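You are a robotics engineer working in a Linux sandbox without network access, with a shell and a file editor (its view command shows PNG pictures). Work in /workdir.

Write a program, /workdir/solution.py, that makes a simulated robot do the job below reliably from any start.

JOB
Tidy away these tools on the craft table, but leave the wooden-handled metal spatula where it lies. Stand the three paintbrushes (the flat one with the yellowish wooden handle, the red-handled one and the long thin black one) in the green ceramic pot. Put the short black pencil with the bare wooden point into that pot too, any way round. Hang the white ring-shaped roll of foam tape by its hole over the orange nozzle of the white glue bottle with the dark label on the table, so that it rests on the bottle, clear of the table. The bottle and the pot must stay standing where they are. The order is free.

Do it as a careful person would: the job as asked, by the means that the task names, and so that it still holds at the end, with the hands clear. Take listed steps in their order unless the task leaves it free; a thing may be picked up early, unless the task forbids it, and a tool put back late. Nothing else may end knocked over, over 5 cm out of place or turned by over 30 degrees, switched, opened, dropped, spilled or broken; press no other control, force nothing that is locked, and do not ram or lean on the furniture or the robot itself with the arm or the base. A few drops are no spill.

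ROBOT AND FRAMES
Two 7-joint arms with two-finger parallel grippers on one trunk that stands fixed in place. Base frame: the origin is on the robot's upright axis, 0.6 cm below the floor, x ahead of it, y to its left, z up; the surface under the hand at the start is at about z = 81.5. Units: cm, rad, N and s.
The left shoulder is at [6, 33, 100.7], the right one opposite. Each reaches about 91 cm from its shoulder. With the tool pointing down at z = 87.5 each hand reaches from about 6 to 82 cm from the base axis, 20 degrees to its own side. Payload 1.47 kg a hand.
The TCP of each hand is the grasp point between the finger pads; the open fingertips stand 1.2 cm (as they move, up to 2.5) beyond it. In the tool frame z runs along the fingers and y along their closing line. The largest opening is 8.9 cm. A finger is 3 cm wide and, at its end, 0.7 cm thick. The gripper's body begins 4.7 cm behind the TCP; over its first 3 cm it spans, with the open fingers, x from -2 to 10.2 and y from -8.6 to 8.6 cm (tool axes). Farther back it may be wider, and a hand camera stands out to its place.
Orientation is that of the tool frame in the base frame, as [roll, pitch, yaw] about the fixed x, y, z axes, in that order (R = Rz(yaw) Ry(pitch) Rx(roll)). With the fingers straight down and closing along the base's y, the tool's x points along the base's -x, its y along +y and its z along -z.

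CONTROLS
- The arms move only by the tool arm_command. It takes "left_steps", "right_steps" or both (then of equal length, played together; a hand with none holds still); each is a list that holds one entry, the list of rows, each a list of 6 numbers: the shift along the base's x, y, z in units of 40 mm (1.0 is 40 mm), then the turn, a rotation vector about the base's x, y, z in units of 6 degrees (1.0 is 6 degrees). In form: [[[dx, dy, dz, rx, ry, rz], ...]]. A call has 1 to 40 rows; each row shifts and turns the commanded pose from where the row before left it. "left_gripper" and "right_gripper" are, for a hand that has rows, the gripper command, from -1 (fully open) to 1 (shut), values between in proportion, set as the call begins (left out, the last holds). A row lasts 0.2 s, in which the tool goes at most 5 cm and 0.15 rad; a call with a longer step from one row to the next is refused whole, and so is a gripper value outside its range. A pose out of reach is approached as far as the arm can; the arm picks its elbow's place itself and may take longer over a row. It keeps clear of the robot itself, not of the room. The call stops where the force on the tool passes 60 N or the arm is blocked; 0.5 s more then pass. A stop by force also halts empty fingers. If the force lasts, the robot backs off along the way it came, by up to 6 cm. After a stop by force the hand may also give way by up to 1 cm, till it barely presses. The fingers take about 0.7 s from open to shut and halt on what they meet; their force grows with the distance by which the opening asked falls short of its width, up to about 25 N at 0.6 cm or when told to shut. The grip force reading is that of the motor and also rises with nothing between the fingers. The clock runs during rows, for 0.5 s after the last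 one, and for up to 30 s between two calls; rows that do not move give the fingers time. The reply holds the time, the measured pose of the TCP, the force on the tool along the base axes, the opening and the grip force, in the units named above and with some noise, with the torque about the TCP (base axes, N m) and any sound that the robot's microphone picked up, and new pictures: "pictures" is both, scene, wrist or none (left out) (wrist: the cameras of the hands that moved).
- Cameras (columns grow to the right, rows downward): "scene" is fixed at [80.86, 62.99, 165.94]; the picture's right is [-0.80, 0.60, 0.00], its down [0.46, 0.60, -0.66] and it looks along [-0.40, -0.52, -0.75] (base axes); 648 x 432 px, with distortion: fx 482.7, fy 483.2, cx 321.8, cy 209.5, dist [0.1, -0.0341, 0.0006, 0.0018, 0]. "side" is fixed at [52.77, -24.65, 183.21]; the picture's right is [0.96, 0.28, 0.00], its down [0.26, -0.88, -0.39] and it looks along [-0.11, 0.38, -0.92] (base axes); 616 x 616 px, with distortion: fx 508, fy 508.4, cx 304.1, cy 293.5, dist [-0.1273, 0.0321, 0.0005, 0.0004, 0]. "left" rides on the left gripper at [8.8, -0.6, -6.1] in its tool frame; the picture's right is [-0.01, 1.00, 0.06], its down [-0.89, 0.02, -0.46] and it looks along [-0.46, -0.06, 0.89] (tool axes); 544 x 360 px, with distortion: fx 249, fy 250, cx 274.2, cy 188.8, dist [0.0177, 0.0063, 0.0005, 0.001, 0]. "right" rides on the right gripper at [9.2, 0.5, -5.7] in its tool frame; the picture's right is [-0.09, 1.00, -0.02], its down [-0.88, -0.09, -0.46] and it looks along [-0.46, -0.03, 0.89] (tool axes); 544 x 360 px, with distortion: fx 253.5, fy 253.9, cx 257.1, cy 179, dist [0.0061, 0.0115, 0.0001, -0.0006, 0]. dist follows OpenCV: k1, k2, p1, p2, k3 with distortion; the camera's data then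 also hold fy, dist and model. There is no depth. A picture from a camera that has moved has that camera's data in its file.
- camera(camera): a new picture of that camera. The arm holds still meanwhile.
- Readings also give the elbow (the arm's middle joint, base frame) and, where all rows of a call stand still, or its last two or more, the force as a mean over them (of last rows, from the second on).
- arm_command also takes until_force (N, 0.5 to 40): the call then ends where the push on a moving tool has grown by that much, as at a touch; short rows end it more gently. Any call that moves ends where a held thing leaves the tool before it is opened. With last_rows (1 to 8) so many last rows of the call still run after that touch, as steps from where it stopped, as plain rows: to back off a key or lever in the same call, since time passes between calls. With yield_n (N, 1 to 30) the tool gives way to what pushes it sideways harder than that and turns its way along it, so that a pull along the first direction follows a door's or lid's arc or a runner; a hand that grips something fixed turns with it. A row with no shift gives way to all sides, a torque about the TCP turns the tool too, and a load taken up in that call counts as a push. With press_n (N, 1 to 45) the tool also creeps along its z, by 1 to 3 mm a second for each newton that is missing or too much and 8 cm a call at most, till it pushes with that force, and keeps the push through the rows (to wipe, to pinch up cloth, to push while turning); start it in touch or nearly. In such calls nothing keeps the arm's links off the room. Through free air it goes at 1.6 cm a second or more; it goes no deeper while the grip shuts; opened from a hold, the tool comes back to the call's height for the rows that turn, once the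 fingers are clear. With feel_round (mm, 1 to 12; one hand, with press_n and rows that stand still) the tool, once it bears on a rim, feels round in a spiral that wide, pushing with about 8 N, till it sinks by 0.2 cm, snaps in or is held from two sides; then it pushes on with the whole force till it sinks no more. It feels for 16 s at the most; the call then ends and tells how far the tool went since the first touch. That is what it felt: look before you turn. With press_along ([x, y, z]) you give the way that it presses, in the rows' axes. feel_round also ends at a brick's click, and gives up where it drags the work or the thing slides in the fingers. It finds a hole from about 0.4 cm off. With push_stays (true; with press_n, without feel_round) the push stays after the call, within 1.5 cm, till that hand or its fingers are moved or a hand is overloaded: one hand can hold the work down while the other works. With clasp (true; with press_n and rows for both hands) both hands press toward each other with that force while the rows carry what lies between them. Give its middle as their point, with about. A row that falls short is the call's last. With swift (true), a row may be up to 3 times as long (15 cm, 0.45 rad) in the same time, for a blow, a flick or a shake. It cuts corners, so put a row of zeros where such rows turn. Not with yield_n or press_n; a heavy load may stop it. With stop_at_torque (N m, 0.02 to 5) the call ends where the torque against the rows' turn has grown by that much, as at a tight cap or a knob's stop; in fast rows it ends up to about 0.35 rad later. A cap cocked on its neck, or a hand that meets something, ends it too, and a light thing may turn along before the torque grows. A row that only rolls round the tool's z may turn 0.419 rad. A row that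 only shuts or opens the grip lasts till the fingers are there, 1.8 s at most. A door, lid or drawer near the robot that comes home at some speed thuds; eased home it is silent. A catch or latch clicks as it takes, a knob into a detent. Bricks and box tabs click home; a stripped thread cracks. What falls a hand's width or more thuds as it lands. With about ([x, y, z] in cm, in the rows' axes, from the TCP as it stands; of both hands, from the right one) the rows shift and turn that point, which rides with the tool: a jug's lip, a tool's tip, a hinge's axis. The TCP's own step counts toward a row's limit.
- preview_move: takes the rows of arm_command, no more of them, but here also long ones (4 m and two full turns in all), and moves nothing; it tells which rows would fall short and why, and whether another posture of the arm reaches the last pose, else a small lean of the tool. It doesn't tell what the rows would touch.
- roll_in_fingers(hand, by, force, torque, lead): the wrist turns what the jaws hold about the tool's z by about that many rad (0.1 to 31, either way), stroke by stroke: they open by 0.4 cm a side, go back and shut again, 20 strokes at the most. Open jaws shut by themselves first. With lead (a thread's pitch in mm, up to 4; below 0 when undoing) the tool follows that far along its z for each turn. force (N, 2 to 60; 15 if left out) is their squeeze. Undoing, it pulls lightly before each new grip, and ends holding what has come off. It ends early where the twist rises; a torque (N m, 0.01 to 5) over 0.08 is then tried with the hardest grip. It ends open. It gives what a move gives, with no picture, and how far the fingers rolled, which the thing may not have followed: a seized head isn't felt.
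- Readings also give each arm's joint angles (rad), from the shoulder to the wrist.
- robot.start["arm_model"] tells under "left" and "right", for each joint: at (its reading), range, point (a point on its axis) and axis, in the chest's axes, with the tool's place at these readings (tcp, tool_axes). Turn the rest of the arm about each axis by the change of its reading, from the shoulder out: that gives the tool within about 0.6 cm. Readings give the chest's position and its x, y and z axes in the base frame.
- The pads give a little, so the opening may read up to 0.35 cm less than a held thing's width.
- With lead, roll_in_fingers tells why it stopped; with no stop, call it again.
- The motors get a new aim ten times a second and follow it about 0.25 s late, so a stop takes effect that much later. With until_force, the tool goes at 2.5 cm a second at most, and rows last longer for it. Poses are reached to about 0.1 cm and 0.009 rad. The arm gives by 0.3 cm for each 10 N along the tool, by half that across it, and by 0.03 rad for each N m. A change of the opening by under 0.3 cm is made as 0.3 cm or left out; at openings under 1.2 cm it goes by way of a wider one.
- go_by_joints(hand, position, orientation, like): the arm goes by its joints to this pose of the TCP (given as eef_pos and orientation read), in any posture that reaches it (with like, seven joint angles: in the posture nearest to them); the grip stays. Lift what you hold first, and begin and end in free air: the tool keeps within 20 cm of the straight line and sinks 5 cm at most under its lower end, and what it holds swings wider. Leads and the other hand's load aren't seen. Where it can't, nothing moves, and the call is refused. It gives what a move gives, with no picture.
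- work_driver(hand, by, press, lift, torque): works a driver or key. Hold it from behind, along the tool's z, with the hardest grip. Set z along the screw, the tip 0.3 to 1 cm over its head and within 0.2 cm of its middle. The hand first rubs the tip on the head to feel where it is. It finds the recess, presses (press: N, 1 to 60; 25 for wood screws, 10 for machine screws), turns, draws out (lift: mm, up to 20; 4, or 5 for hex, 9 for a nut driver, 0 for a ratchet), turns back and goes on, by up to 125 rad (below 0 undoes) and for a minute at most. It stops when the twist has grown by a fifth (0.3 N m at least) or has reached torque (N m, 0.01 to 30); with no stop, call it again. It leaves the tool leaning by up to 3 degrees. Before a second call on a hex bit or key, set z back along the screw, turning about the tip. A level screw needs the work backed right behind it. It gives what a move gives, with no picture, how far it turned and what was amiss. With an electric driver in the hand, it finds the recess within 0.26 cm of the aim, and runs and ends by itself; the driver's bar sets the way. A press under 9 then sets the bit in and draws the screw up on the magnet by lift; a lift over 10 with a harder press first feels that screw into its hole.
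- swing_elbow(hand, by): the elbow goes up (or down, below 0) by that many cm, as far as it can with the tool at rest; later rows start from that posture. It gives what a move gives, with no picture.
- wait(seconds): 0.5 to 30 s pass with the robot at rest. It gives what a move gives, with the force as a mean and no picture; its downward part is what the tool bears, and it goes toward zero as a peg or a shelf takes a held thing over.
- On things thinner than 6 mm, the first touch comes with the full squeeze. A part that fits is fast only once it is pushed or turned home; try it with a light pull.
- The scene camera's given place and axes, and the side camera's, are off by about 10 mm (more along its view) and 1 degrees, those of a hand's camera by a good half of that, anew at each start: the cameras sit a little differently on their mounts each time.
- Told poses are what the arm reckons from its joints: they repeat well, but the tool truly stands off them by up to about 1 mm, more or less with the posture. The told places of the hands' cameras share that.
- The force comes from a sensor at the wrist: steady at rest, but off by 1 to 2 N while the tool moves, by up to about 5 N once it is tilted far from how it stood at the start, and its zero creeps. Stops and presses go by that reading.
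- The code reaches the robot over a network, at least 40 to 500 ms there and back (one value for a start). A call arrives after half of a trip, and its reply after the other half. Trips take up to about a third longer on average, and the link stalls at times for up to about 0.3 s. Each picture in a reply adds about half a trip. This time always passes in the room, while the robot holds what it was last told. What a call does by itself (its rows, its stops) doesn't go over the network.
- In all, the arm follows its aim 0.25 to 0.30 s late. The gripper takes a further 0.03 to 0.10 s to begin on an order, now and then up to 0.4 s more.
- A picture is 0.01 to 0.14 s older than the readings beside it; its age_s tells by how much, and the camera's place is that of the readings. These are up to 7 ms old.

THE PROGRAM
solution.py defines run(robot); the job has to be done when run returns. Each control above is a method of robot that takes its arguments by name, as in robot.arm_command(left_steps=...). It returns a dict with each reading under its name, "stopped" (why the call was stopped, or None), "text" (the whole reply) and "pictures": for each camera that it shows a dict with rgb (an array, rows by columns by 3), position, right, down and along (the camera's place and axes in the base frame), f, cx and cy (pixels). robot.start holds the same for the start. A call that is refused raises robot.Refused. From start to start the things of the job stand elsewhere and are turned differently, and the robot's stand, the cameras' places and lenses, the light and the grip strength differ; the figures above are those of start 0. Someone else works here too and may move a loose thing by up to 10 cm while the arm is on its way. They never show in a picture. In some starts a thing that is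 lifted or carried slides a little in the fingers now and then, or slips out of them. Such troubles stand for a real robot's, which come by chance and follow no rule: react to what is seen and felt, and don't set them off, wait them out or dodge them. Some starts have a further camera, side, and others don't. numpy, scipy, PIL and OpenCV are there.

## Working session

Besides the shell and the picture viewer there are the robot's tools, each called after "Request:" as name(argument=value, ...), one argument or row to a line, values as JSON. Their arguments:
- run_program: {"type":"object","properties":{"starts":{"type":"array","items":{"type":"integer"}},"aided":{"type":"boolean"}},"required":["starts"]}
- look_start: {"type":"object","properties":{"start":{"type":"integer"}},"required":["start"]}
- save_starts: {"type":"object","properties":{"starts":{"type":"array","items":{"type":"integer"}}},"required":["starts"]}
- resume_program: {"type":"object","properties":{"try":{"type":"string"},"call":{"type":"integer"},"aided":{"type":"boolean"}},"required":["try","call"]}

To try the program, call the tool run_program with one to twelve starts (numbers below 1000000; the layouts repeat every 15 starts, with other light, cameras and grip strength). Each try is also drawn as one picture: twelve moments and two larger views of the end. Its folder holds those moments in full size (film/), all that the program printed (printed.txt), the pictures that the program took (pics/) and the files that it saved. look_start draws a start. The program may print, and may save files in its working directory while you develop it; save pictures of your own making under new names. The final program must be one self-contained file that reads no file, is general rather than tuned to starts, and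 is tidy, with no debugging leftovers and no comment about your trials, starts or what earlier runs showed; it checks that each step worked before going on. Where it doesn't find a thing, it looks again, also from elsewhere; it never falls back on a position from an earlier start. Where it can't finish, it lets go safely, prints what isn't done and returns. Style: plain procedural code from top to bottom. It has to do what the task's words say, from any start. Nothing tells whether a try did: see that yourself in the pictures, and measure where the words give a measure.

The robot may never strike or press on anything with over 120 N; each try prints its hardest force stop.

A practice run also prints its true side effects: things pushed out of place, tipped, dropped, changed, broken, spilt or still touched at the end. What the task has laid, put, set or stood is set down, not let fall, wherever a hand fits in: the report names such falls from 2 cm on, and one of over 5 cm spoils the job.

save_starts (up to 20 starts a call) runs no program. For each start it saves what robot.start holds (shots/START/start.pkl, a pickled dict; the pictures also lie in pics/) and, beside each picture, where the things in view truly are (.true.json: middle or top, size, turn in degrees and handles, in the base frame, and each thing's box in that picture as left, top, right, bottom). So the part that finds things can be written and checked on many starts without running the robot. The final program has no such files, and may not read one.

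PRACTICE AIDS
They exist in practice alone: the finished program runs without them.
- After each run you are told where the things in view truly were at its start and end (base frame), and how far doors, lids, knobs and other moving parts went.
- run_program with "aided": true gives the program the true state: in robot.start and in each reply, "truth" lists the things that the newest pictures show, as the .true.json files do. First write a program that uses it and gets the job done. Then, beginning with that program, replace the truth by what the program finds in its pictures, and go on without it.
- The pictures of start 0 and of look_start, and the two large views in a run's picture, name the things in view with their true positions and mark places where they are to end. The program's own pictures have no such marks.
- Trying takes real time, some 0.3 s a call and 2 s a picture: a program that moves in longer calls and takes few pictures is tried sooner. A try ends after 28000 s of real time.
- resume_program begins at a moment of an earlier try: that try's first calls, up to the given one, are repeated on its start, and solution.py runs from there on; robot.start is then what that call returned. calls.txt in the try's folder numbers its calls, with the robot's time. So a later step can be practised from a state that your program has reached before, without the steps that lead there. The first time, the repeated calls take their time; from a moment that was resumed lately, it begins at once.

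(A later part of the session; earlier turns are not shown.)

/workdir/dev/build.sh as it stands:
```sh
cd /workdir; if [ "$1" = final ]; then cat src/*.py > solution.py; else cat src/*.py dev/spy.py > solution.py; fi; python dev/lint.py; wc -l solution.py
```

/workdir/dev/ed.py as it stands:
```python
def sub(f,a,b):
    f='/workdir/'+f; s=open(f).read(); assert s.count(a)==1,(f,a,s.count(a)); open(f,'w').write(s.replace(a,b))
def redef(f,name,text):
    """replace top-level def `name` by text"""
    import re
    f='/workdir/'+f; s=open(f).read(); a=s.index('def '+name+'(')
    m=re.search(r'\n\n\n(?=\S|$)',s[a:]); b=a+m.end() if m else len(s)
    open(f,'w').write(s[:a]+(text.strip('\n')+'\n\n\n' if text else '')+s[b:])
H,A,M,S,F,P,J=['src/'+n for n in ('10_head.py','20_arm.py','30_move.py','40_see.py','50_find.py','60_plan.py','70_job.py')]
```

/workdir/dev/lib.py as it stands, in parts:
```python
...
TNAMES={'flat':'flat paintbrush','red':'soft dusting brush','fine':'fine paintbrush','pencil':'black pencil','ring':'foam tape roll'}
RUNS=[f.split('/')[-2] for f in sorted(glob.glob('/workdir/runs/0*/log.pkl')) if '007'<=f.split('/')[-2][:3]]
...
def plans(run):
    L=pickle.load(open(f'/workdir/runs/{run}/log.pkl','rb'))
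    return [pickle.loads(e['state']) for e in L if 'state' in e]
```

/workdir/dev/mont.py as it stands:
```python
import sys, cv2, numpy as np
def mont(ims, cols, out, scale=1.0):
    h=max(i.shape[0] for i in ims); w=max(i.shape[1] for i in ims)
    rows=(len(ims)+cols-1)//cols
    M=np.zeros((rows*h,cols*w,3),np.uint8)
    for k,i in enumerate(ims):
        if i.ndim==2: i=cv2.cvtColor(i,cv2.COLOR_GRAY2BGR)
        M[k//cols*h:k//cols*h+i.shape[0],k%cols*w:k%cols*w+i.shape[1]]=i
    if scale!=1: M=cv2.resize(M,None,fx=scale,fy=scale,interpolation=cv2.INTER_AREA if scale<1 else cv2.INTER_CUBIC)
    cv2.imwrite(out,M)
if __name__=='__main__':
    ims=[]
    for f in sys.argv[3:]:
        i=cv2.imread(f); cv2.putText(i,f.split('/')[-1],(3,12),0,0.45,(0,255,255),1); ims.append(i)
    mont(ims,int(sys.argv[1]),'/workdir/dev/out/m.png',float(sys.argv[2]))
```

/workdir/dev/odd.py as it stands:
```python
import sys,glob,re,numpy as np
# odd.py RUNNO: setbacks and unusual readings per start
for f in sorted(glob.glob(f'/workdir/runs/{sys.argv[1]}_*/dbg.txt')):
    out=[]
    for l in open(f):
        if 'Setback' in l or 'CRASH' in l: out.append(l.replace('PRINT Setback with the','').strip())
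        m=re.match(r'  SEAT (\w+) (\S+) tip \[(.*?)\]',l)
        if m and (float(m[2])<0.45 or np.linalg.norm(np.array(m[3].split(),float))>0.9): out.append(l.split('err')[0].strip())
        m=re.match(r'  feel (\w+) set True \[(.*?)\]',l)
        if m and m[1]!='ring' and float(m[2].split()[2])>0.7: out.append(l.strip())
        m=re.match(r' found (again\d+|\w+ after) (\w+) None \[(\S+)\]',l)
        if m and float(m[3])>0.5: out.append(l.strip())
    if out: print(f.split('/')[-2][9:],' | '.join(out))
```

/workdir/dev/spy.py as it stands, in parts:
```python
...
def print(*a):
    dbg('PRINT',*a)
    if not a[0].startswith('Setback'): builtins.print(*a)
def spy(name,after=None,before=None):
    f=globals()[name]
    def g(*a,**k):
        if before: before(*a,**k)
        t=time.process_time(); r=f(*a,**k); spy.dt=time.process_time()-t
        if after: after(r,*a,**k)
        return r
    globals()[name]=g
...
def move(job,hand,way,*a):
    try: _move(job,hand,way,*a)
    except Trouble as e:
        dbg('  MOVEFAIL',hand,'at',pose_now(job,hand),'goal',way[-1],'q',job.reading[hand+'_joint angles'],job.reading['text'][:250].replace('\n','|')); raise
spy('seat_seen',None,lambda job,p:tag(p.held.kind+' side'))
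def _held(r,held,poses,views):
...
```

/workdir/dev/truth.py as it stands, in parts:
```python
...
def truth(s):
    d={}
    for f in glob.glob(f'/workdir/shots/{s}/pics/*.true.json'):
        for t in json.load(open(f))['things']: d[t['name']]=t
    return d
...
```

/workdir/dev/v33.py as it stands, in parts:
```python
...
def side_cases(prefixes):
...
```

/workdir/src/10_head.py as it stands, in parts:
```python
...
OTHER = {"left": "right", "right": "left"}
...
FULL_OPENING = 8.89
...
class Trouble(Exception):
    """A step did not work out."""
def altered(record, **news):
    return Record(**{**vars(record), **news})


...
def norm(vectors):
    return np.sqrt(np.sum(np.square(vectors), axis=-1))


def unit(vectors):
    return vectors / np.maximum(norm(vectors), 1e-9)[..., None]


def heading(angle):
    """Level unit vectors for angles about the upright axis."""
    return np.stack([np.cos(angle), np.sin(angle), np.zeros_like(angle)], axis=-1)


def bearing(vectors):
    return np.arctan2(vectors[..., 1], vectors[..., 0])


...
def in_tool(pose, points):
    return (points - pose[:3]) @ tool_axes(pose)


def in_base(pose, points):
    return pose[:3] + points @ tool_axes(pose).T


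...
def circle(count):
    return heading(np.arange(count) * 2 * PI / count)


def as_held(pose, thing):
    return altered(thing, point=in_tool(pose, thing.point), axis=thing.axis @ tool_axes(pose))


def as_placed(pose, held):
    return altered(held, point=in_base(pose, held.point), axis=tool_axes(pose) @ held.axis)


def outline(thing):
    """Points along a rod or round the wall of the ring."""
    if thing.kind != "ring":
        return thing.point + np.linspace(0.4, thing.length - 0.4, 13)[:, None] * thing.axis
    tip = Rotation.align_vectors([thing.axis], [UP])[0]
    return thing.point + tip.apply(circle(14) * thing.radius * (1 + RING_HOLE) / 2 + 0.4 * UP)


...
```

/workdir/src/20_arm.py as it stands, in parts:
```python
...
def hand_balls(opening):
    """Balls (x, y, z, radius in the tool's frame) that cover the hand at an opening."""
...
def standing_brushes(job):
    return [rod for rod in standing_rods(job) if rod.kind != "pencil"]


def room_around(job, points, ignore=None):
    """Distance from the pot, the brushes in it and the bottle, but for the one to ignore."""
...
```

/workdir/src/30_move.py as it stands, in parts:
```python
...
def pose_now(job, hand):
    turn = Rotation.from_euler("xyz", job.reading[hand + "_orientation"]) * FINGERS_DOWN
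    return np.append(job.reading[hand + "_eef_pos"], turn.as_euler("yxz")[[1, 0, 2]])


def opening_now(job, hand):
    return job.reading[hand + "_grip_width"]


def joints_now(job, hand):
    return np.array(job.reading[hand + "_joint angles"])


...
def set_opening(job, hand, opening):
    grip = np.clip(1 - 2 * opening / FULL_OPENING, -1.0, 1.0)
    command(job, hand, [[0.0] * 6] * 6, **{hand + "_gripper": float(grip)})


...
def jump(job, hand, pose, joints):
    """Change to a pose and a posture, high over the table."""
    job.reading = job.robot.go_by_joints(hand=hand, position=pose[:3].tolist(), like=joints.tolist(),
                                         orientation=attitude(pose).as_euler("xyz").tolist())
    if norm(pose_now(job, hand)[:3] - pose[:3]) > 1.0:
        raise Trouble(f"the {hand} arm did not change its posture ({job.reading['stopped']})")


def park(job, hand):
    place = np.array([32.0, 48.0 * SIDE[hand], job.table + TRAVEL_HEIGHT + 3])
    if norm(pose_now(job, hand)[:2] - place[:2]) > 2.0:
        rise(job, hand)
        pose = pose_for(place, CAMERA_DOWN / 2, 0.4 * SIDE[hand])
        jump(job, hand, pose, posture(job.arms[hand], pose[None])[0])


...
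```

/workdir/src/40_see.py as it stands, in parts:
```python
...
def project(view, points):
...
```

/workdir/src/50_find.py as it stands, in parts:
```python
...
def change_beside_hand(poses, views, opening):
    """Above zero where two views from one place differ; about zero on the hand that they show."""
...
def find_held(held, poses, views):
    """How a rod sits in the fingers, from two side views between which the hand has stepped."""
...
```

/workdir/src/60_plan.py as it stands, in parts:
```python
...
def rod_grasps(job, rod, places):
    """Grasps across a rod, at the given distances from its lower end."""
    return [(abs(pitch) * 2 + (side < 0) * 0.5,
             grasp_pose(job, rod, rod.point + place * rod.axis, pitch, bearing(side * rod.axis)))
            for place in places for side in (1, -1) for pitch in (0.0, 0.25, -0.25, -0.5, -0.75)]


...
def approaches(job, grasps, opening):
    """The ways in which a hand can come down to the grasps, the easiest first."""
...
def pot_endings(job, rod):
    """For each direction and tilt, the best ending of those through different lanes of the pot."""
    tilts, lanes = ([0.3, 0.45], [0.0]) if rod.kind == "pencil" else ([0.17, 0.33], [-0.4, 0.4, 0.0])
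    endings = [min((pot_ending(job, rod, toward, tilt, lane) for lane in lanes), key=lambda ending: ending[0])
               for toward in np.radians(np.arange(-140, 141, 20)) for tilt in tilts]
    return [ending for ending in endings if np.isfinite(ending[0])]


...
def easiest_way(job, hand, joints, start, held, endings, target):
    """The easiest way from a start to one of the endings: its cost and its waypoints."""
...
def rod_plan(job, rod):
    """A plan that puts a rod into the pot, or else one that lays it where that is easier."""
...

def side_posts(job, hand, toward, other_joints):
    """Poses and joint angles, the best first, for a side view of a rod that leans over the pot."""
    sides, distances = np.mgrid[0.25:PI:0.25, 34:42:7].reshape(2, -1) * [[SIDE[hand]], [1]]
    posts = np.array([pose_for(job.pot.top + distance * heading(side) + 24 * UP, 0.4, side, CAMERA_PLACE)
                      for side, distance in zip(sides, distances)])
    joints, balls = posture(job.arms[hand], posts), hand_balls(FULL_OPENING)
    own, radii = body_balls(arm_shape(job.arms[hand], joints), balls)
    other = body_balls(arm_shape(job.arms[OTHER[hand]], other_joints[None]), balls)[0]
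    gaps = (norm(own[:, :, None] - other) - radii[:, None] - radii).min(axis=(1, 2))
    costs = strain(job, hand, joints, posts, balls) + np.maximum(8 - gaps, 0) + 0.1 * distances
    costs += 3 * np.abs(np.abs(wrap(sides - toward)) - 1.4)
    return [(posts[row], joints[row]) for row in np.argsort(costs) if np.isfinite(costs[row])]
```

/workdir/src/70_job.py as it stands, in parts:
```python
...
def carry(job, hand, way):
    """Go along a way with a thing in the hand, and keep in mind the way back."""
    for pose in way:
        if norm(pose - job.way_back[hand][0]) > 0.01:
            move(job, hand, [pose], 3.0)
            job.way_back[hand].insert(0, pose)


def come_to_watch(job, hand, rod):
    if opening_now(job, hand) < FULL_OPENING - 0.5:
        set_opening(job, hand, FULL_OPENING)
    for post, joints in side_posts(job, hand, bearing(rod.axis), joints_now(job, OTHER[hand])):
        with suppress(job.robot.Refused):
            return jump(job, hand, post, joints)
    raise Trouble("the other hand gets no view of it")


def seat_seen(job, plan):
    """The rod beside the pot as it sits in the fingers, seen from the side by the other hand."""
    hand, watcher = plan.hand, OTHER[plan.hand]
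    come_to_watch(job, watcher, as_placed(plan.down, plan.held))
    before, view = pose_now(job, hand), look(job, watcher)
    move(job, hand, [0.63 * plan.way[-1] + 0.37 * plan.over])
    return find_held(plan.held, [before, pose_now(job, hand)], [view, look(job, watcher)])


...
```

```bash
cd /workdir && python3 dev/odd.py 032; grep -n "pencil\|PRINT\|SURVEYED\|BACK" runs/032_start178/dbg.txt | cut -c1-210
```

```text
177 pencil: it seems to have moved.
178 SEAT pencil 0.18 tip [ 1.41 -0.    0.2 ] turn -0.86 | pencil: it cannot be made out in the fingers. | SEAT pencil 0.15 tip [-1.2   0.    0.14] turn 2.58 | pencil: it cannot be made out in the fingers. | SEAT pencil 0.38 tip [ 1.29 -0.    0.52] turn 2.58 | pencil: it has shifted in the fingers. | pencil: no hand has room to take it. | pencil: no hand has room to take it.
180 pencil: it slipped in the fingers. | red brush: it seems to have moved. | found again2 ring None [0.53]
183 SEAT flat 1.03 tip [-0.42  0.    1.  ] turn 1.72 | red brush: it seems to have moved.
184 pencil: it is not well in the fingers.
186 pencil: it is not well in the fingers. | pencil: it is no longer where it was.
187 SEAT red 0.97 tip [ 0.15 -0.    1.54] turn -6.01 | SEAT flat 1.04 tip [0.03 0.   1.01] turn 5.15
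8: found survey pencil ('pencil', array([51.13, -3.84, 74.26]), 162, 0.83, 0.0) [0.83] 
10:SURVEYED [] T 67.7
26:PLAN pencil ('left', 'table', array([47.54, -2.68, 76.61,  0.  ,  0.25, -0.31]), 1.3, 2.7, 1.8) cpu 3.7 T 141.3
27:  grip pencil hover 1.8 1.76 0.1
28:  hover pencil hover pencil ('pencil', array([51.02, -3.79, 74.26]), 162, 1.03, 0.0) [0.78] 0.13
29:  feel pencil down False [-0.    0.01 -0.03] [ 0.2 -0.2  0. ]
30:  feel pencil down True [0.02 0.02 0.53] [-0.3  0.3  0.9]
31:  change pencil down 0.0
32:  grip pencil down 0.0 0.63 27.9
33:  hold pencil down 0.63 27.5
34:  hold pencil over 0.63 27.4
35:  feel pencil set True [0.06 0.07 0.37] [ 0.3 -0.2  0.2]
36:  grip pencil set 1.67 1.68 0.0
37:PLAN pencil ('right', 'pot', array([54.07,  5.78, 76.34,  0.  ,  0.  ,  1.57]), 0.0, 3.4, 1.8) cpu 2.72 T 183.1
38:  grip pencil hover 1.8 1.76 0.1
39:  hover pencil hover pencil ('pencil', array([54.04, -2.38, 74.26]), 89, 1.18, 0.0) [0.93] 0.21
40:  feel pencil down False [0.05 0.04 0.07] [-0.1  0.5  0. ]
41:  feel pencil down True [0.05 0.02 0.54] [-0.3  0.5  0.6]
42:  change pencil down 0.0
43:  grip pencil down 0.0 0.63 27.8
44:  hold pencil down 0.63 27.8
45:  hold pencil over 0.63 27.5
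46:  grip pencil side 8.89 8.88 0.0
47:  SEAT pencil 0.18 tip [ 1.41 -0.    0.2 ] turn -0.86 err []
48:PRINT Setback with the pencil: it cannot be made out in the fingers.
49:  BACK right [39.   -6.42 93.47 -0.   -1.12  1.74] 0.63 4 T 223.9
57: found again1 pencil ('pencil', array([54.09, -2.33, 74.26]), 89, 0.83, 0.0) [0.83] 
59:SURVEYED [] T 308.0
60:PLAN pencil ('right', 'pot', array([54.17,  5.68, 76.34,  0.  ,  0.  , -1.58]), 1.5, 4.9, 1.8) cpu 1.58 T 322.9
61:  grip pencil hover 1.8 1.68 0.0
62:  hover pencil hover pencil ('pencil', array([54.  , -2.27, 74.26]), 89, 1.1, 0.0) [0.85] 0.1
63:  feel pencil down False [-0.   -0.03 -0.01] [ 0.   0.3 -0.3]
64:  feel pencil down True [ 0.03 -0.06  0.53] [-0.3  0.   0.4]
65:  change pencil down 0.0
66:  grip pencil down 0.0 0.63 27.8
67:  hold pencil down 0.63 28.0
68:  hold pencil over 0.63 27.5
69:  SEAT pencil 0.15 tip [-1.2   0.    0.14] turn 2.58 err []
70:PRINT Setback with the pencil: it cannot be made out in the fingers.
71:  BACK right [38.93 -6.49 93.59 -0.    1.12 -1.39] 0.63 4 T 356.2
79: found again2 pencil ('pencil', array([54.11, -2.33, 74.26]), 89, 0.88, 0.0) [0.88] 
81:SURVEYED [] T 441.0
82:PLAN pencil ('right', 'pot', array([54.23,  5.95, 76.61,  0.  , -0.25,  1.56]), 2.5, 6.2, 1.8) cpu 1.93 T 454.2
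83:  grip pencil hover 1.8 1.68 0.1
84:  hover pencil hover pencil ('pencil', array([54.15, -2.31, 74.26]), 89, 1.16, 0.0) [0.91] 0.11
85:  feel pencil down False [-0.07  0.04 -0.05] [ 0.3  0.  -0.1]
86:  feel pencil down True [0.01 0.05 0.52] [0.  0.  0.5]
87:  change pencil down 0.0
88:  grip pencil down 0.0 0.63 27.7
89:  hold pencil down 0.63 27.7
90:  hold pencil over 0.63 27.2
91:  SEAT pencil 0.38 tip [ 1.29 -0.    0.52] turn 2.58 err []
92:PRINT Setback with the pencil: it has shifted in the fingers.
93:  BACK right [39.86 -6.2  93.89  0.   -1.37  2.1 ] 0.63 4 T 486.3
101: found again3 pencil ('pencil', array([54.12, -2.39, 74.26]), 88, 0.86, 0.0) [0.86] 
103:SURVEYED [] T 569.8
104:PLAN pencil ('left', 'table', array([54.28,  2.77, 76.34,  0.  ,  0.  ,  1.54]), 0.1, 1.1, 1.8) cpu 4.11 T 581.7
105:  grip pencil hover 1.8 1.76 0.0
106:  hover pencil hover pencil ('pencil', array([54.09, -2.38, 74.26]), 88, 1.07, 0.0) [0.82] 0.03
107:  feel pencil down False [ 0.02  0.01 -0.  ] [ 0.3 -0.3  0.1]
108:  feel pencil down True [0.06 0.01 0.48] [ 0.3 -0.3  0.3]
109:  change pencil down 0.0
110:  grip pencil down 0.0 0.63 27.4
111:  hold pencil down 0.63 27.4
112:  hold pencil over 0.63 27.6
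113:  feel pencil set True [ 0.02 -0.02  0.36] [ 0.5 -0.4  0.4]
114:  grip pencil set 1.67 1.68 0.1
176:PLAN pencil None cpu 6.47 T 913.6
177:PRINT Setback with the pencil: no hand has room to take it.
178:PLAN pencil None cpu 6.42 T 913.6
179:PRINT Setback with the pencil: no hand has room to take it.
185: found again4 pencil ('pencil', array([49.83, -9.98, 74.26]), -1, 0.93, 0.0) [0.93] 
187:SURVEYED [] T 988.9
188:PRINT Not put away: the pencil.
```

```bash
cd /workdir/dev && cat v34.py; cat show.py; cat lib.py | head -60
```

```text
from v33 import *
for run,held,poses,views in side_cases(sys.argv[1:]):
    t=time.time(); r=find_held(held,poses,views); T=views[1].truth.get(TNAMES[held.kind])
    print(run[9:],held.kind,round(r.likeness,2),r.point-held.point,round(np.degrees(np.cross(held.axis,r.axis)[1])),T and outline(r).mean(0)-in_tool(poses[1],np.array(T['centre'])),round(time.time()-t,1))
import sys,pickle,cv2,numpy as np,re
from mont import mont
# show.py COLS SCALE run:regex[:cam] ...
ims=[]
for a in sys.argv[3:]:
    run,pat,*cam=a.split(':')
    L=pickle.load(open(f'/workdir/runs/{run}/log.pkl','rb'))
    for e in L:
        if re.search(pat,e['tag']):
            for n,p in e['pictures'].items():
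                if cam and not re.search(cam[0],n): continue
                im=(p['rgb'] if p['rgb'].ndim==3 else cv2.imdecode(p['rgb'],1))[...,::-1].copy(); cv2.putText(im,run[4:]+' '+e['tag'],(3,12),0,0.45,(0,255,255),1); ims.append(im)
mont(ims,int(sys.argv[1]),'/workdir/dev/out/m.png',float(sys.argv[2]))
import glob,pickle,os,sys,time
sys.path.insert(0,'/workdir/dev')
for f in sorted(glob.glob('/workdir/src/*.py')): exec(compile(open(f).read(),f,'exec'))
from mont import mont
np.set_printoptions(precision=2,suppress=True,linewidth=160)
TNAMES={'flat':'flat paintbrush','red':'soft dusting brush','fine':'fine paintbrush','pencil':'black pencil','ring':'foam tape roll'}
RUNS=[f.split('/')[-2] for f in sorted(glob.glob('/workdir/runs/0*/log.pkl')) if '007'<=f.split('/')[-2][:3]]
def true_thing(TR,k):
    t=TR[TNAMES[k]]; u=heading(np.radians(t['yaw'])); L=t['size'][0]
    if k=='ring': return Record(kind=k,point=np.array(t['centre'][:2]+[t['foot_top_z'][0]]),axis=UP,radius=L/2,inner=L/2*0.655,width=L/2*0.345)
    if k=='pencil': u=-u
    return Record(kind=k,point=np.array(t['centre'])-u*L/2,axis=u,length=L,width=t['size'][2])
def load(run):
    L=pickle.load(open(f'/workdir/runs/{run}/log.pkl','rb'))
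    TR={}; views=[]; c=f'/workdir/dev/out/cal_{run}.pkl'
    mounts=pickle.load(open(c,'rb'))[1] if os.path.exists(c) else dict(left=np.zeros(6),right=np.zeros(6))
    for e in L:
        TR={**TR,**{t['name']:t for t in e['truth'] or []}}
        for n,p in e['pictures'].items():
            if n in SIDE and e['tag']!='start':
                if p['rgb'].ndim<3: p['rgb']=cv2.imdecode(p['rgb'],1)
                v=make_view(Record(reading=e['reading'],mounts=mounts,table_tones=dict(left=0,right=0)),n,p); v.tag=e['tag']; v.truth=TR; v.reading=e['reading']; views.append(v)
                j=Record(reading=e['reading']); v.pose=pose_now(j,n); v.opening=opening_now(j,n)
    st=L[0]['reading']
    job=Record(table=min(st[h+'_eef_pos'][2] for h in SIDE)-32,reading=st,true_table=TR and TR['brush pot']['foot_top_z'][0])
    c=f'/workdir/dev/out/cal_{run}.pkl'
    if not os.path.exists(c):
        g=job.table; t=time.time(); calibrate(job,[v for v in views if v.tag=='survey']); print(run,round(g,1),round(job.table,2),job.true_table,round(time.time()-t,1),len([v for v in views if v.tag=='survey']))
        pickle.dump((job.table,job.mounts),open(c,'wb'))
    job.table,job.mounts=pickle.load(open(c,'rb'))
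    for v in views: mounted(v,job.mounts[v.hand])
    job.survey=[v for v in views if v.tag=='survey']
    job.table_tones=dict(left=0,right=0); balance(job,job.survey)
    for v in views:
        if v.tag!='survey': v.tones-=job.table_tones[v.hand]*v.tones[...,3:]
    return job,views
def paint(t):
    l,a,b=np.moveaxis(np.nan_to_num(t[...,:3],nan=-1),-1,0); g=l+(b-a)/3
    return np.ascontiguousarray(np.clip(np.exp(np.stack([g-b,g,g+a],-1))*80-8,0,255).astype(np.uint8))
def true_targets(job,TR):
    t=TR['brush pot']; job.pot=Record(top=np.array(t['centre'][:2]+[t['foot_top_z'][1]]),radius=t['size'][0]/2,inner=t['size'][0]/2*0.87)
    t=TR['glue bottle']; job.bottle=Record(top=np.array(t['centre'][:2]+[t['foot_top_z'][1]]))
def plans(run):
    L=pickle.load(open(f'/workdir/runs/{run}/log.pkl','rb'))
    return [pickle.loads(e['state']) for e in L if 'state' in e]
```

```bash
cd /workdir/dev && cat v33.py | head -30; cat > v40.py <<'EOF'
from v33 import *
ims=[]
for run,held,poses,views in side_cases(sys.argv[2:]):
    if held.kind!=sys.argv[1]: continue
    r=find_held(held,poses,views)
    ch=change_beside_hand(poses,views,held.width)
    c=project(views[0],in_base(poses[0],held.point)).astype(int)
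    x0,y0=np.clip(c[0]-75,0,394),np.clip(c[1]-90,0,220)
    for k,im in enumerate([views[0].rgb[...,::-1],views[1].rgb[...,::-1],np.dstack([np.uint8((ch+1)*127)]*3)]):
        im=cv2.resize(im[y0:y0+140,x0:x0+150],None,fx=3,fy=3,interpolation=cv2.INTER_CUBIC)
        for p in (poses if k==2 else poses[k:k+1]):
            q=(project(views[0],in_base(p,held.point))-[x0,y0]+0.5)*3
            cv2.circle(im,np.int32(q),3,(0,0,255),1)
        ims.append(im)
mont(ims,3,'/workdir/dev/out/m.png',0.9)
EOF
python3 v40.py pencil 032_start178
```

```text
from lib import *
import sys
def side_cases(prefixes):
    out=[]
    for run in [r for r in RUNS if r[:3] in prefixes]:
        c=f'out/side_{run}.pkl'
        if not os.path.exists(c):
            job,views=load(run); L=pickle.load(open(f'/workdir/runs/{run}/log.pkl','rb'))
            vs=[v for v in views if v.tag.endswith('side')]; hs=[pickle.loads(e['held']) for e in L if 'held' in e]
            pickle.dump([(run,*h,vs[2*i:2*i+2]) for i,h in enumerate(hs)] if len(vs)==2*len(hs) else [],open(c,'wb'))
        out+=pickle.load(open(c,'rb'))
    return out
if __name__=='__main__':
    ims=[]
    for run,held,poses,views in side_cases(sys.argv[1:]):
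        d=(views[0].tones-views[1].tones)[...,:3]
        print(run,held.kind,np.median(d,axis=(0,1)),np.median(np.abs(d),axis=(0,1)).round(3).tolist())
        im=cv2.cvtColor(np.uint8(255*np.tanh(norm(d*np.float32([4,8,8])))),cv2.COLOR_GRAY2BGR)
        r=find_held(held,poses,views)
        for p in poses:
            for h,col in((held,(0,255,0)),(r,(0,0,255))):
                cv2.circle(im,tuple(map(int,project(views[0],in_base(p,h.point)))),2,col,-1)
        ims.append(im[110:340,160:390])
    mont(ims,5,'/workdir/dev/out/m.png',1.3)Traceback (most recent call last):
  File "/workdir/dev/v40.py", line 15, in <module>
    mont(ims,3,'/workdir/dev/out/m.png',0.9)
    ~~~~^^^^^^^^^^^^^^^^^^^^^^^^^^^^^^^^^^^^
  File "/workdir/dev/mont.py", line 3, in mont
    h=max(i.shape[0] for i in ims); w=max(i.shape[1] for i in ims)
ValueError: max() iterable argument is empty
```

View /workdir/dev/out/m.png

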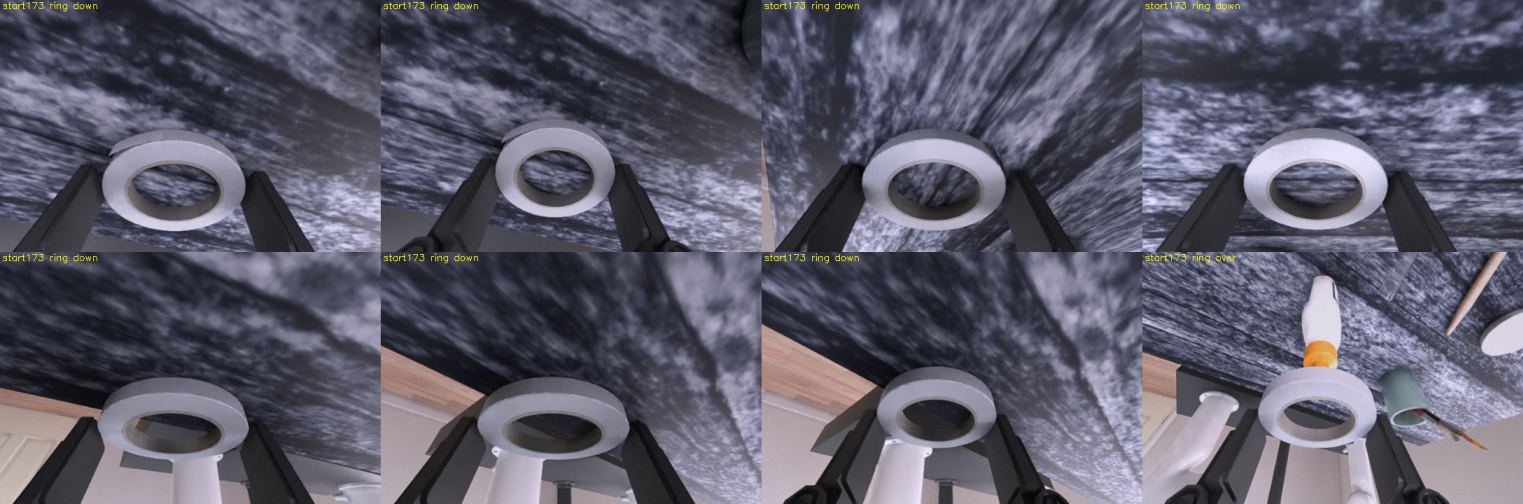

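```bash
cd /workdir/dev && sed -i 's/if r\[:3\] in prefixes/if any(r.startswith(p) for p in prefixes)/' v33.py && python3 v40.py pencil 032_start178
```

```text
032_start178 76.4 73.91 {} 8.6 21
```

View /workdir/dev/out/m.png

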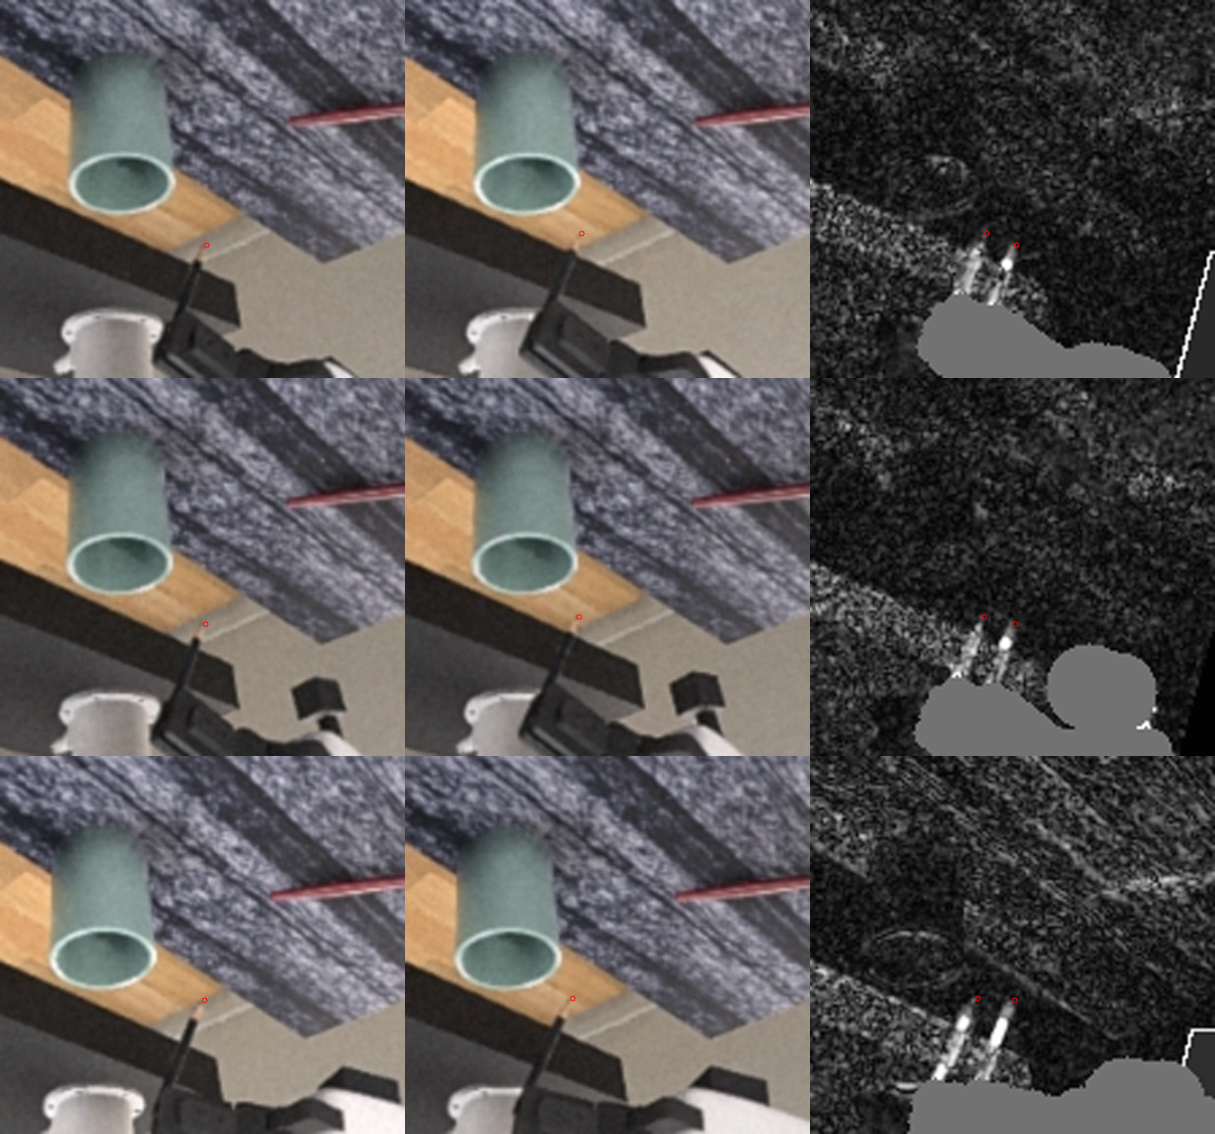

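```bash
cd /workdir/dev && nproc && for r in 028 030 032; do ls -d ../runs/${r}_* | xargs -n1 basename; done | xargs -P 4 -I{} python3 -c "
from v33 import *
side_cases(['{}'])" >/dev/null 2>&1; ls out/side_* | wc -l
cat > v41.py <<'EOF'
from v33 import *
import lib
cases=side_cases(['024','025','026','027','028','030','032'])
print(len(cases))
# noise versus level
for run,held,poses,views in cases[::16]:
    a,b=(cv2.GaussianBlur(np.float32(v.rgb),(0,0),0.8) for v in views)
    d=a-b; lev=a.mean(-1)
    print(run,[round(float(np.median(norm(d[(lev>lo)&(lev<hi)]))),2) if ((lev>lo)&(lev<hi)).sum()>200 else None for lo,hi in ((0,30),(30,60),(60,110),(110,170),(170,250))],np.median(d,axis=(0,1)))
EOF
python3 v41.py
```

```text
2
28
027_start121 87.9 84.07 84.2 9.6 21
027_start154 80.2 74.97 75.0 8.7 21
027_start159 81.7 80.31 80.3 7.9 21
027_start160 73.2 73.04 73.0 6.5 21
027_start161 91.7 82.87 82.8 6.7 21
027_start162 74.8 74.14 74.1 7.0 21
027_start163 76.3 73.92 73.9 7.8 21
027_start164 75.4 72.66 72.6 6.7 21
155
026_start120 [2.27, 3.47, 5.3, 8.83, 11.88] [3.39 3.32 3.43]
027_start154 [1.73, 2.31, 3.23, 5.11, 7.0] [-2.06 -2.08 -2.1 ]
027_start162 [6.58, 11.2, 18.03, 27.32, 40.9] [12.54 13.1  14.13]
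028_start166 [3.57, 5.97, 8.71, 14.3, 18.08] [7.32 7.1  6.53]
028_start169 [4.64, 7.21, 11.48, 18.13, 25.39] [8.95 9.18 9.33]
028_start173 [1.88, 3.19, 5.04, 7.36, 12.0] [-2.85 -2.91 -2.89]
030_start173 [2.58, 4.12, 6.18, 10.43, 16.8] [4.28 4.43 4.41]
032_start179 [7.55, 11.27, 18.06, 28.59, 40.38] [17.98 16.68 15.23]
032_start183 [5.54, 9.25, 14.15, 24.16, 32.17] [11.98 12.46 12.47]
032_start186 [2.74, 2.94, 3.5, 4.09, 7.74] [-1.02 -1.02 -0.95]
```

```bash
cd /workdir/dev && cat > v41.py <<'EOF'
from v33 import *
cases=side_cases(['024','025','026','027','028','030','032'])
for run,held,poses,views in cases[::14]+[c for c in cases if '178' in c[0]][:3]:
    a,b=(cv2.GaussianBlur(np.float32(v.rgb),(0,0),0.8) for v in views)
    b=b*np.median(a/(b+1e-3),axis=(0,1))
    d=a-b; lev=a.mean(-1)
    print(run,[round(float(np.median(norm(d[(lev>lo)&(lev<hi)]))),2) if ((lev>lo)&(lev<hi)).sum()>200 else None for lo,hi in ((0,30),(30,60),(60,110),(110,170),(170,250))],np.percentile(norm(d),[50,80,90]))
EOF
python3 v41.py
```

```text
026_start120 [1.93, 2.27, 2.36, 2.26, 2.28] [2.29 4.33 6.09]
027_start121 [1.99, 1.99, 2.86, 1.99, 2.75] [ 2.32  8.25 16.67]
027_start161 [1.74, 2.22, 3.2, 3.28, 3.0] [ 3.19  9.23 15.44]
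027_start164 [1.8, 2.05, 2.63, 2.46, 2.24] [ 2.4   5.72 11.73]
028_start167 [1.24, 1.52, 2.26, 1.61, 1.09] [1.59 4.03 7.1 ]
028_start171 [3.18, 3.28, 3.8, 3.75, 4.26] [ 4.01  9.18 24.49]
028_start174 [1.76, 2.12, 3.36, 3.18, 3.51] [ 3.1   8.9  14.41]
030_start175 [1.02, 1.33, 1.84, 1.49, 1.18] [1.46 3.55 6.61]
032_start179 [3.03, 3.52, 4.27, 3.79, 3.37] [ 3.84  9.18 19.11]
032_start182 [2.52, 2.78, 3.83, 3.03, 2.62] [2.97 5.84 8.95]
032_start185 [1.84, 1.99, 2.32, 2.62, 2.23] [ 2.37  5.85 13.06]
032_start188 [2.8, 3.17, 3.46, 3.67, 6.22] [ 3.81  8.6  17.13]
032_start178 [2.66, 2.71, 3.1, 2.9, 3.51] [3.   5.77 8.44]
032_start178 [2.52, 2.63, 2.72, 2.74, 3.14] [2.76 5.03 6.96]
032_start178 [2.93, 3.21, 5.03, 4.28, 3.85] [ 4.15 10.3  17.44]
```

```bash
cd /workdir/dev && cat > v42.py <<'EOF'
from v33 import *
import lib
cases=side_cases(['026','027','028','030','032'])
old=lib.change_beside_hand
def mk(z0,k,rel):
    def change_beside_hand(poses, views, opening):
        one, other = (cv2.GaussianBlur(np.float32(view.rgb), (0, 0), 0.8) + 1 for view in views)
        other *= np.median(one / other, axis=(0, 1))
        grain = np.minimum(*(norm(cv2.morphologyEx(rgb, cv2.MORPH_GRADIENT, np.ones((3, 3)))) for rgb in (one, other)))
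        change = norm(one - other)
        change = np.tanh(1.5*np.log(change / (z0 * np.percentile(change,25) + k * grain + rel*norm(one)) + 1e-3)).astype(np.float32)
        for pose, ball in itertools.product(poses, hand_balls(opening)):
            place = in_base(pose, ball[:3])
            size = (ball[3] + 0.5) * views[0].lens[0, 0] / norm(place - views[0].place)
            cv2.circle(change, np.int32(project(views[0], place)), int(size), -0.1, cv2.FILLED)
        return change
    return change_beside_hand
V={'old':old,'a':mk(3,0.15,0.03),'b':mk(3,0.25,0.03),'c':mk(2.5,0.15,0.06),'d':mk(3,0.05,0.08),'e':mk(3,0.0,0.12)}
R={}
for n,f in V.items():
    lib.change_beside_hand=f; rows=[]
    for run,held,poses,views in cases:
        r=find_held(held,poses,views); T=views[1].truth.get(TNAMES[held.kind]); s=r.point-held.point
        e=outline(r).mean(0)-in_tool(poses[1],np.array(T['centre'])) if T else np.full(3,np.nan)
        rows.append((r.likeness,s@r.axis,norm(np.cross(s,r.axis)),e@r.axis,held.kind=='pencil'))
    R[n]=a=np.array(rows); p=a[:,4]>0
    print(n,'lik pencil',np.sort(a[p,0])[:5],'brush',np.sort(a[~p,0])[:3],'ax pencil',np.percentile(a[p,1],[0,10,50,90,100]),'brush',np.percentile(a[~p,1],[0,10,50,90,100]),'n lat>.7',(a[:,2]>.7).sum(),'err',np.nanpercentile(a[:,3],[0,10,50,90,100]))
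for i,c in enumerate(cases):
    if any(abs(R[n][i,1])>0.9 or R[n][i,2]>0.7 for n in V): print(c[0],c[1].kind,*[R[n][i,1:3].round(1) for n in V])
EOF
python3 v42.py
```

```text
old lik pencil [0.15 0.18 0.36 0.38 0.59] brush [0.5  0.52 0.56] ax pencil [-0.05  0.19  0.52  0.83  1.41] brush [-1.13 -0.45 -0.02  0.29  1.2 ] n lat>.7 3 err [-0.62 -0.33  0.03  0.46  0.7 ]
a lik pencil [0.25 0.27 0.46 0.47 0.63] brush [0.45 0.47 0.52] ax pencil [-0.05  0.16  0.36  0.75  1.76] brush [-3.8  -0.44 -0.02  0.27  1.2 ] n lat>.7 3 err [-2.66 -0.37  0.    0.4   0.72]
b lik pencil [0.18 0.18 0.43 0.43 0.58] brush [0.41 0.43 0.49] ax pencil [0.12 0.18 0.54 0.98 1.76] brush [-2.88 -0.32  0.04  0.35  1.2 ] n lat>.7 3 err [-0.62 -0.26  0.03  0.55  0.73]
c lik pencil [0.17 0.17 0.41 0.42 0.58] brush [0.41 0.42 0.48] ax pencil [0.13 0.19 0.54 1.01 1.76] brush [-0.7  -0.28  0.07  0.35  4.27] n lat>.7 3 err [-0.62 -0.23  0.04  0.55  0.72]
d lik pencil [0.13 0.13 0.36 0.39 0.58] brush [0.4  0.42 0.46] ax pencil [-0.05  0.19  0.56  1.02  1.98] brush [-0.7  -0.26  0.06  0.35  4.27] n lat>.7 3 err [-0.62 -0.18  0.02  0.51  0.9 ]
e lik pencil [0.04 0.04 0.27 0.32 0.52] brush [0.32 0.36 0.4 ] ax pencil [0.14 0.36 0.79 1.92 5.36] brush [-0.63 -0.23  0.11  0.4   4.95] n lat>.7 5 err [-0.42 -0.1   0.18  0.86  4.94]
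026_start120 pencil [0.6 0.1] [0.4 0.1] [0.6 0. ] [0.8 0.1] [0.8 0.1] [1.  0.1]
026_start120 flat [0.7 0.2] [0.9 0.2] [0.9 0.2] [0.9 0.2] [0.9 0.2] [0.9 0.2]
027_start121 flat [-0.4  0. ] [-0.2  0. ] [-0.2  0. ] [-0.2  0. ] [-0.2  0. ] [4.9 0.2]
027_start121 red [0.1 0.1] [-2.4  0.3] [0.1 0.1] [0.1 0.1] [0.2 0.3] [0.3 0.1]
027_start159 pencil [0.5 0.3] [0.5 0.2] [0.9 0.1] [0.5 0.2] [0.5 0.2] [1.1 0.3]
028_start165 pencil [0.6 0. ] [0.8 0. ] [0.8 0. ] [0.8 0. ] [0.8 0. ] [1. 0.]
028_start166 pencil [0.5 0. ] [0.5 0.1] [0.5 0.1] [0.5 0.1] [0.7 0.1] [1.9 0.1]
028_start166 fine [-1.1  0.2] [0.3 0. ] [0.3 0. ] [0.3 0. ] [0.3 0. ] [0.3 0. ]
028_start166 fine [1.2 0. ] [1.2 0. ] [1.2 0. ] [1.2 0. ] [1.2 0. ] [1.2 0. ]
028_start167 pencil [1.  0.2] [0.2 0.2] [0.2 0.2] [0.4 0.1] [0.4 0.1] [1.8 0.4]
028_start170 pencil [0.5 0.1] [0.1 0.1] [0.1 0.1] [0.3 0.1] [1.1 0.3] [1.3 0.3]
028_start171 pencil [0.6 0.1] [0.8 0.1] [1.  0.1] [1.  0.1] [1.  0.1] [2.  0.3]
028_start172 pencil [0.7 0.3] [0.7 0.3] [0.9 0.3] [0.9 0.3] [0.9 0.3] [0.9 0.4]
028_start172 flat [0.2 0.2] [-3.8  0.3] [0.2 0.1] [0.2 0.1] [0.2 0.2] [0.4 0.2]
028_start173 flat [-0.9  0. ] [-0.7  0. ] [-0.7  0. ] [-0.7  0. ] [-0.7  0. ] [-0.5  0. ]
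028_start174 pencil [0.3 0. ] [0.3 0.1] [1.1 0.2] [1.1 0.1] [0.3 0.1] [1.3 0.1]
028_start176 red [-0.5  0. ] [-2.9  0.2] [-2.9  0.1] [-0.5  0. ] [-0.5  0. ] [-0.5  0. ]
032_start177 pencil [0.1 0.2] [0.1 0.3] [0.1 0.3] [0.1 0.3] [0.1 0.3] [1.1 0.4]
032_start178 pencil [1.4 0.2] [0.6 0.2] [1.4 0.1] [1.6 0.1] [1.6 0.1] [5.4 1. ]
032_start178 pencil [1.2 0.1] [1. 0.] [1. 0.] [1.4 0.1] [1.6 0.1] [5.3 1.1]
032_start178 pencil [1.4 0.3] [1.8 0.2] [1.8 0.2] [1.8 0.2] [2. 0.] [2. 0.]
032_start178 fine [0.3 0.1] [0.3 0. ] [0.3 0. ] [4.3 0.2] [4.3 0.2] [4.3 0.2]
032_start179 flat [0.  0.3] [0.2 0.3] [0.2 0.3] [0.2 0.3] [0.2 0.3] [2. 0.]
032_start182 pencil [0.6 0.1] [0.4 0.1] [0.6 0.1] [0.6 0.1] [0.6 0.1] [1.4 0. ]
032_start183 flat [-0.5  1. ] [-0.3  1. ] [-0.3  1. ] [-0.3  1. ] [-0.3  1. ] [-0.3  1.1]
032_start184 pencil [0.5 0.3] [0.3 0.3] [0.3 0.3] [0.3 0.3] [0.9 0.3] [1.1 0.3]
032_start185 pencil [0.6 0. ] [0.4 0. ] [0.4 0. ] [0.6 0. ] [0.6 0. ] [1.2 0. ]
032_start185 fine [0.7 0.2] [0.5 0. ] [0.5 0. ] [0.5 0. ] [0.9 0.2] [0.9 0.2]
032_start187 red [-0.1  1.5] [-0.1  1.5] [0.1 1.5] [0.1 1.5] [-0.1  1.5] [-0.1  1.5]
032_start187 flat [-0.3  1. ] [-0.1  1.1] [-0.1  1.1] [-0.1  1.1] [-0.1  1. ] [-0.1  1. ]
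```

```bash
cd /workdir/dev && python3 - <<'EOF'
from ed import *
redef(J,'come_to_watch','''def come_to_watch(job, hand, rod, used_posts):
    if opening_now(job, hand) < FULL_OPENING - 0.5:
        set_opening(job, hand, FULL_OPENING)
    for post, joints in side_posts(job, hand, bearing(rod.axis), joints_now(job, OTHER[hand]), used_posts):
        used_posts.append(post)
        with suppress(job.robot.Refused):
            return jump(job, hand, post, joints)
    raise Trouble("the other hand gets no view of it")
''')
sub(J,'def seat_seen(job, plan):','def seat_seen(job, plan, used_posts):')
sub(J,'as_placed(plan.down, plan.held))\n    before','as_placed(plan.down, plan.held), used_posts)\n    before')
redef(J,'aim','''def sits_alike(rod, other):
    """Tells whether two seats agree; the pencil's bare point may not show from the side."""
    slide = rod.point - other.point
    return norm(slide) < (2.0 if rod.kind == "pencil" else 1.1) and norm(np.cross(slide, rod.axis)) < 0.7


def aim(job, plan):
    """A rod may have slid or swung in the fingers: aim it at the pot as it truly sits."""
    hand, used_posts = plan.hand, []
    for _ in range(4):
        held = seat_seen(job, plan, used_posts)
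        if sits_alike(held, plan.held):
            return
        park(job, OTHER[hand])
        move(job, hand, plan.way[-1:])
        cost, way = easiest_way(job, hand, joints_now(job, hand), pose_now(job, hand), held,
                                pot_endings(job, held), "pot")
        if held.likeness > 0.25 and np.isfinite(cost):
            plan.held = held
            *plan.way, plan.over, plan.down, plan.away = way
            carry(job, hand, plan.way)
    raise Trouble("it has shifted in the fingers")
''')
sub(P,'def side_posts(job, hand, toward, other_joints):','def side_posts(job, hand, toward, other_joints, used_posts):')
sub(P,'''    return [(posts[row], joints[row])''','''    costs += sum(0.2 * np.maximum(16 - norm(posts[:, :3] - used[:3]), 0) for used in used_posts)
    return [(posts[row], joints[row])''')
sub('dev/spy.py',"spy('seat_seen',None,lambda job,p:","spy('seat_seen',None,lambda job,p,*a:")
EOF
cat > v43.py <<'EOF'
from lib import *
job,t,p=[x for x in plans('032_start178') if x[1].kind=='pencil'][-1]
print(job.least_room,job.pot.top,[(r.kind,r.point,r.axis) for r in standing_brushes(job)])
rod=altered(t,loose=t.width+1.1,tight=0.0)
ap=approaches(job,rod_grasps(job,rod,[rod.length-0.6]),rod.loose)
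for a in ap:
    held=as_held(a.grasp,rod); E=pot_endings(job,held); balls=hand_balls(held.loose)
    rooms=[round(float((room_around(job,in_base(e[3],balls[:,:3]),'pot')-balls[:,3]).min()),1) for e in E]
    print(a.hand,a.grasp[4:],round(a.cost,1),len(E),max(rooms,default=None),easiest_way(job,a.hand,a.hover_joints,a.hover,held,E,'pot')[0])
EOF
python3 v43.py
```

```text
-0.33999999999999997 [38.45 -3.98 82.92] [('red', array([38.36, -2.93, 74.51]), array([ 0.1 , -0.33,  0.94])), ('flat', array([37.46, -1.12, 74.51]), array([ 0.29, -0.44,  0.85])), ('fine', array([36.11, -2.1 , 74.51]), array([ 0.24, -0.42,  0.87]))]
left [0. 0.] 0.0 15 -0.9 inf
right [0. 0.] 0.0 15 -0.9 inf
left [-0.25  0.  ] 0.5 15 -0.8 inf
left [ 0.   -3.14] 0.5 15 -0.9 inf
right [0.25 0.  ] 0.5 0 None inf
right [-0.25  0.  ] 0.5 15 -0.8 inf
right [ 0.   -3.14] 0.5 15 -0.9 inf
right [-0.25 -3.14] 1.5 0 None inf
right [-0.5  0. ] 1.7 0 None inf
left [-0.5  0. ] 1.7 0 None inf
right [-0.5  -3.14] 2.0 15 -0.8 inf
right [ 0.25 -3.14] 2.3 15 -0.8 inf
left [ 0.25 -3.14] 2.3 15 -0.8 inf
```

```bash
cd /workdir/dev && cat > v44.py <<'EOF'
from lib import *
for run in [r for r in RUNS if r[:3] in('032',)]:
    Ps=plans(run)
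    t=[x for x in Ps if x[1].kind=='pencil'][-1][1]
    job,last,p=Ps[-1]
    if last.kind!='pencil':
        b=as_placed(p.down,p.held); b.axis=unit(job.pot.top + job.pot.inner * heading(bearing(b.axis)) - b.point); job.placed[b.kind]=b
    job.placed.pop('pencil',None); job.least_room=0.02; job.tried_grasps=[]
    t0=time.time(); q=rod_plan(job,t)
    print(run,q and (q.target,round(q.total,1),round(as_placed(q.down,q.held).point[2]-job.table,2),as_placed(q.down,q.held).axis),round(time.time()-t0,1))
EOF
python3 v44.py
python3 - <<'EOF'
from ed import *
sub(P,'''    tilts, lanes = ([0.3, 0.45], [0.0]) if rod.kind == "pencil" else ([0.17, 0.33], [-0.4, 0.4, 0.0])
''','''    tilts, lanes = [0.17, 0.33], [-0.4, 0.4, 0.0]
    if rod.kind == "pencil":
        tilts, lanes = ([0.0, 0.15, 0.3], lanes) if standing_brushes(job) else ([0.3, 0.45], [0.0])
''')
EOF
echo; python3 v44.py
```

```text
032_start177 None 6.8
032_start178 None 5.7
032_start179 None 6.2
032_start180 None 7.4
032_start181 ('table', np.float64(1.2), np.float64(0.05), array([ 1., -0.,  0.])) 6.6
032_start182 None 5.2
032_start183 None 6.9
032_start184 None 4.9
032_start185 None 5.2
032_start186 None 6.5
032_start187 None 5.5
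032_start188 ('table', np.float64(1.4), np.float64(0.05), array([ 1., -0.,  0.])) 5.4

032_start177 None 4.3
032_start178 None 4.3
032_start179 None 4.6
032_start180 None 4.8
032_start181 None 4.7
032_start182 None 5.0
032_start183 None 4.3
032_start184 None 5.0
032_start185 None 4.2
032_start186 None 4.8
032_start187 None 5.6
032_start188 None 4.0
```

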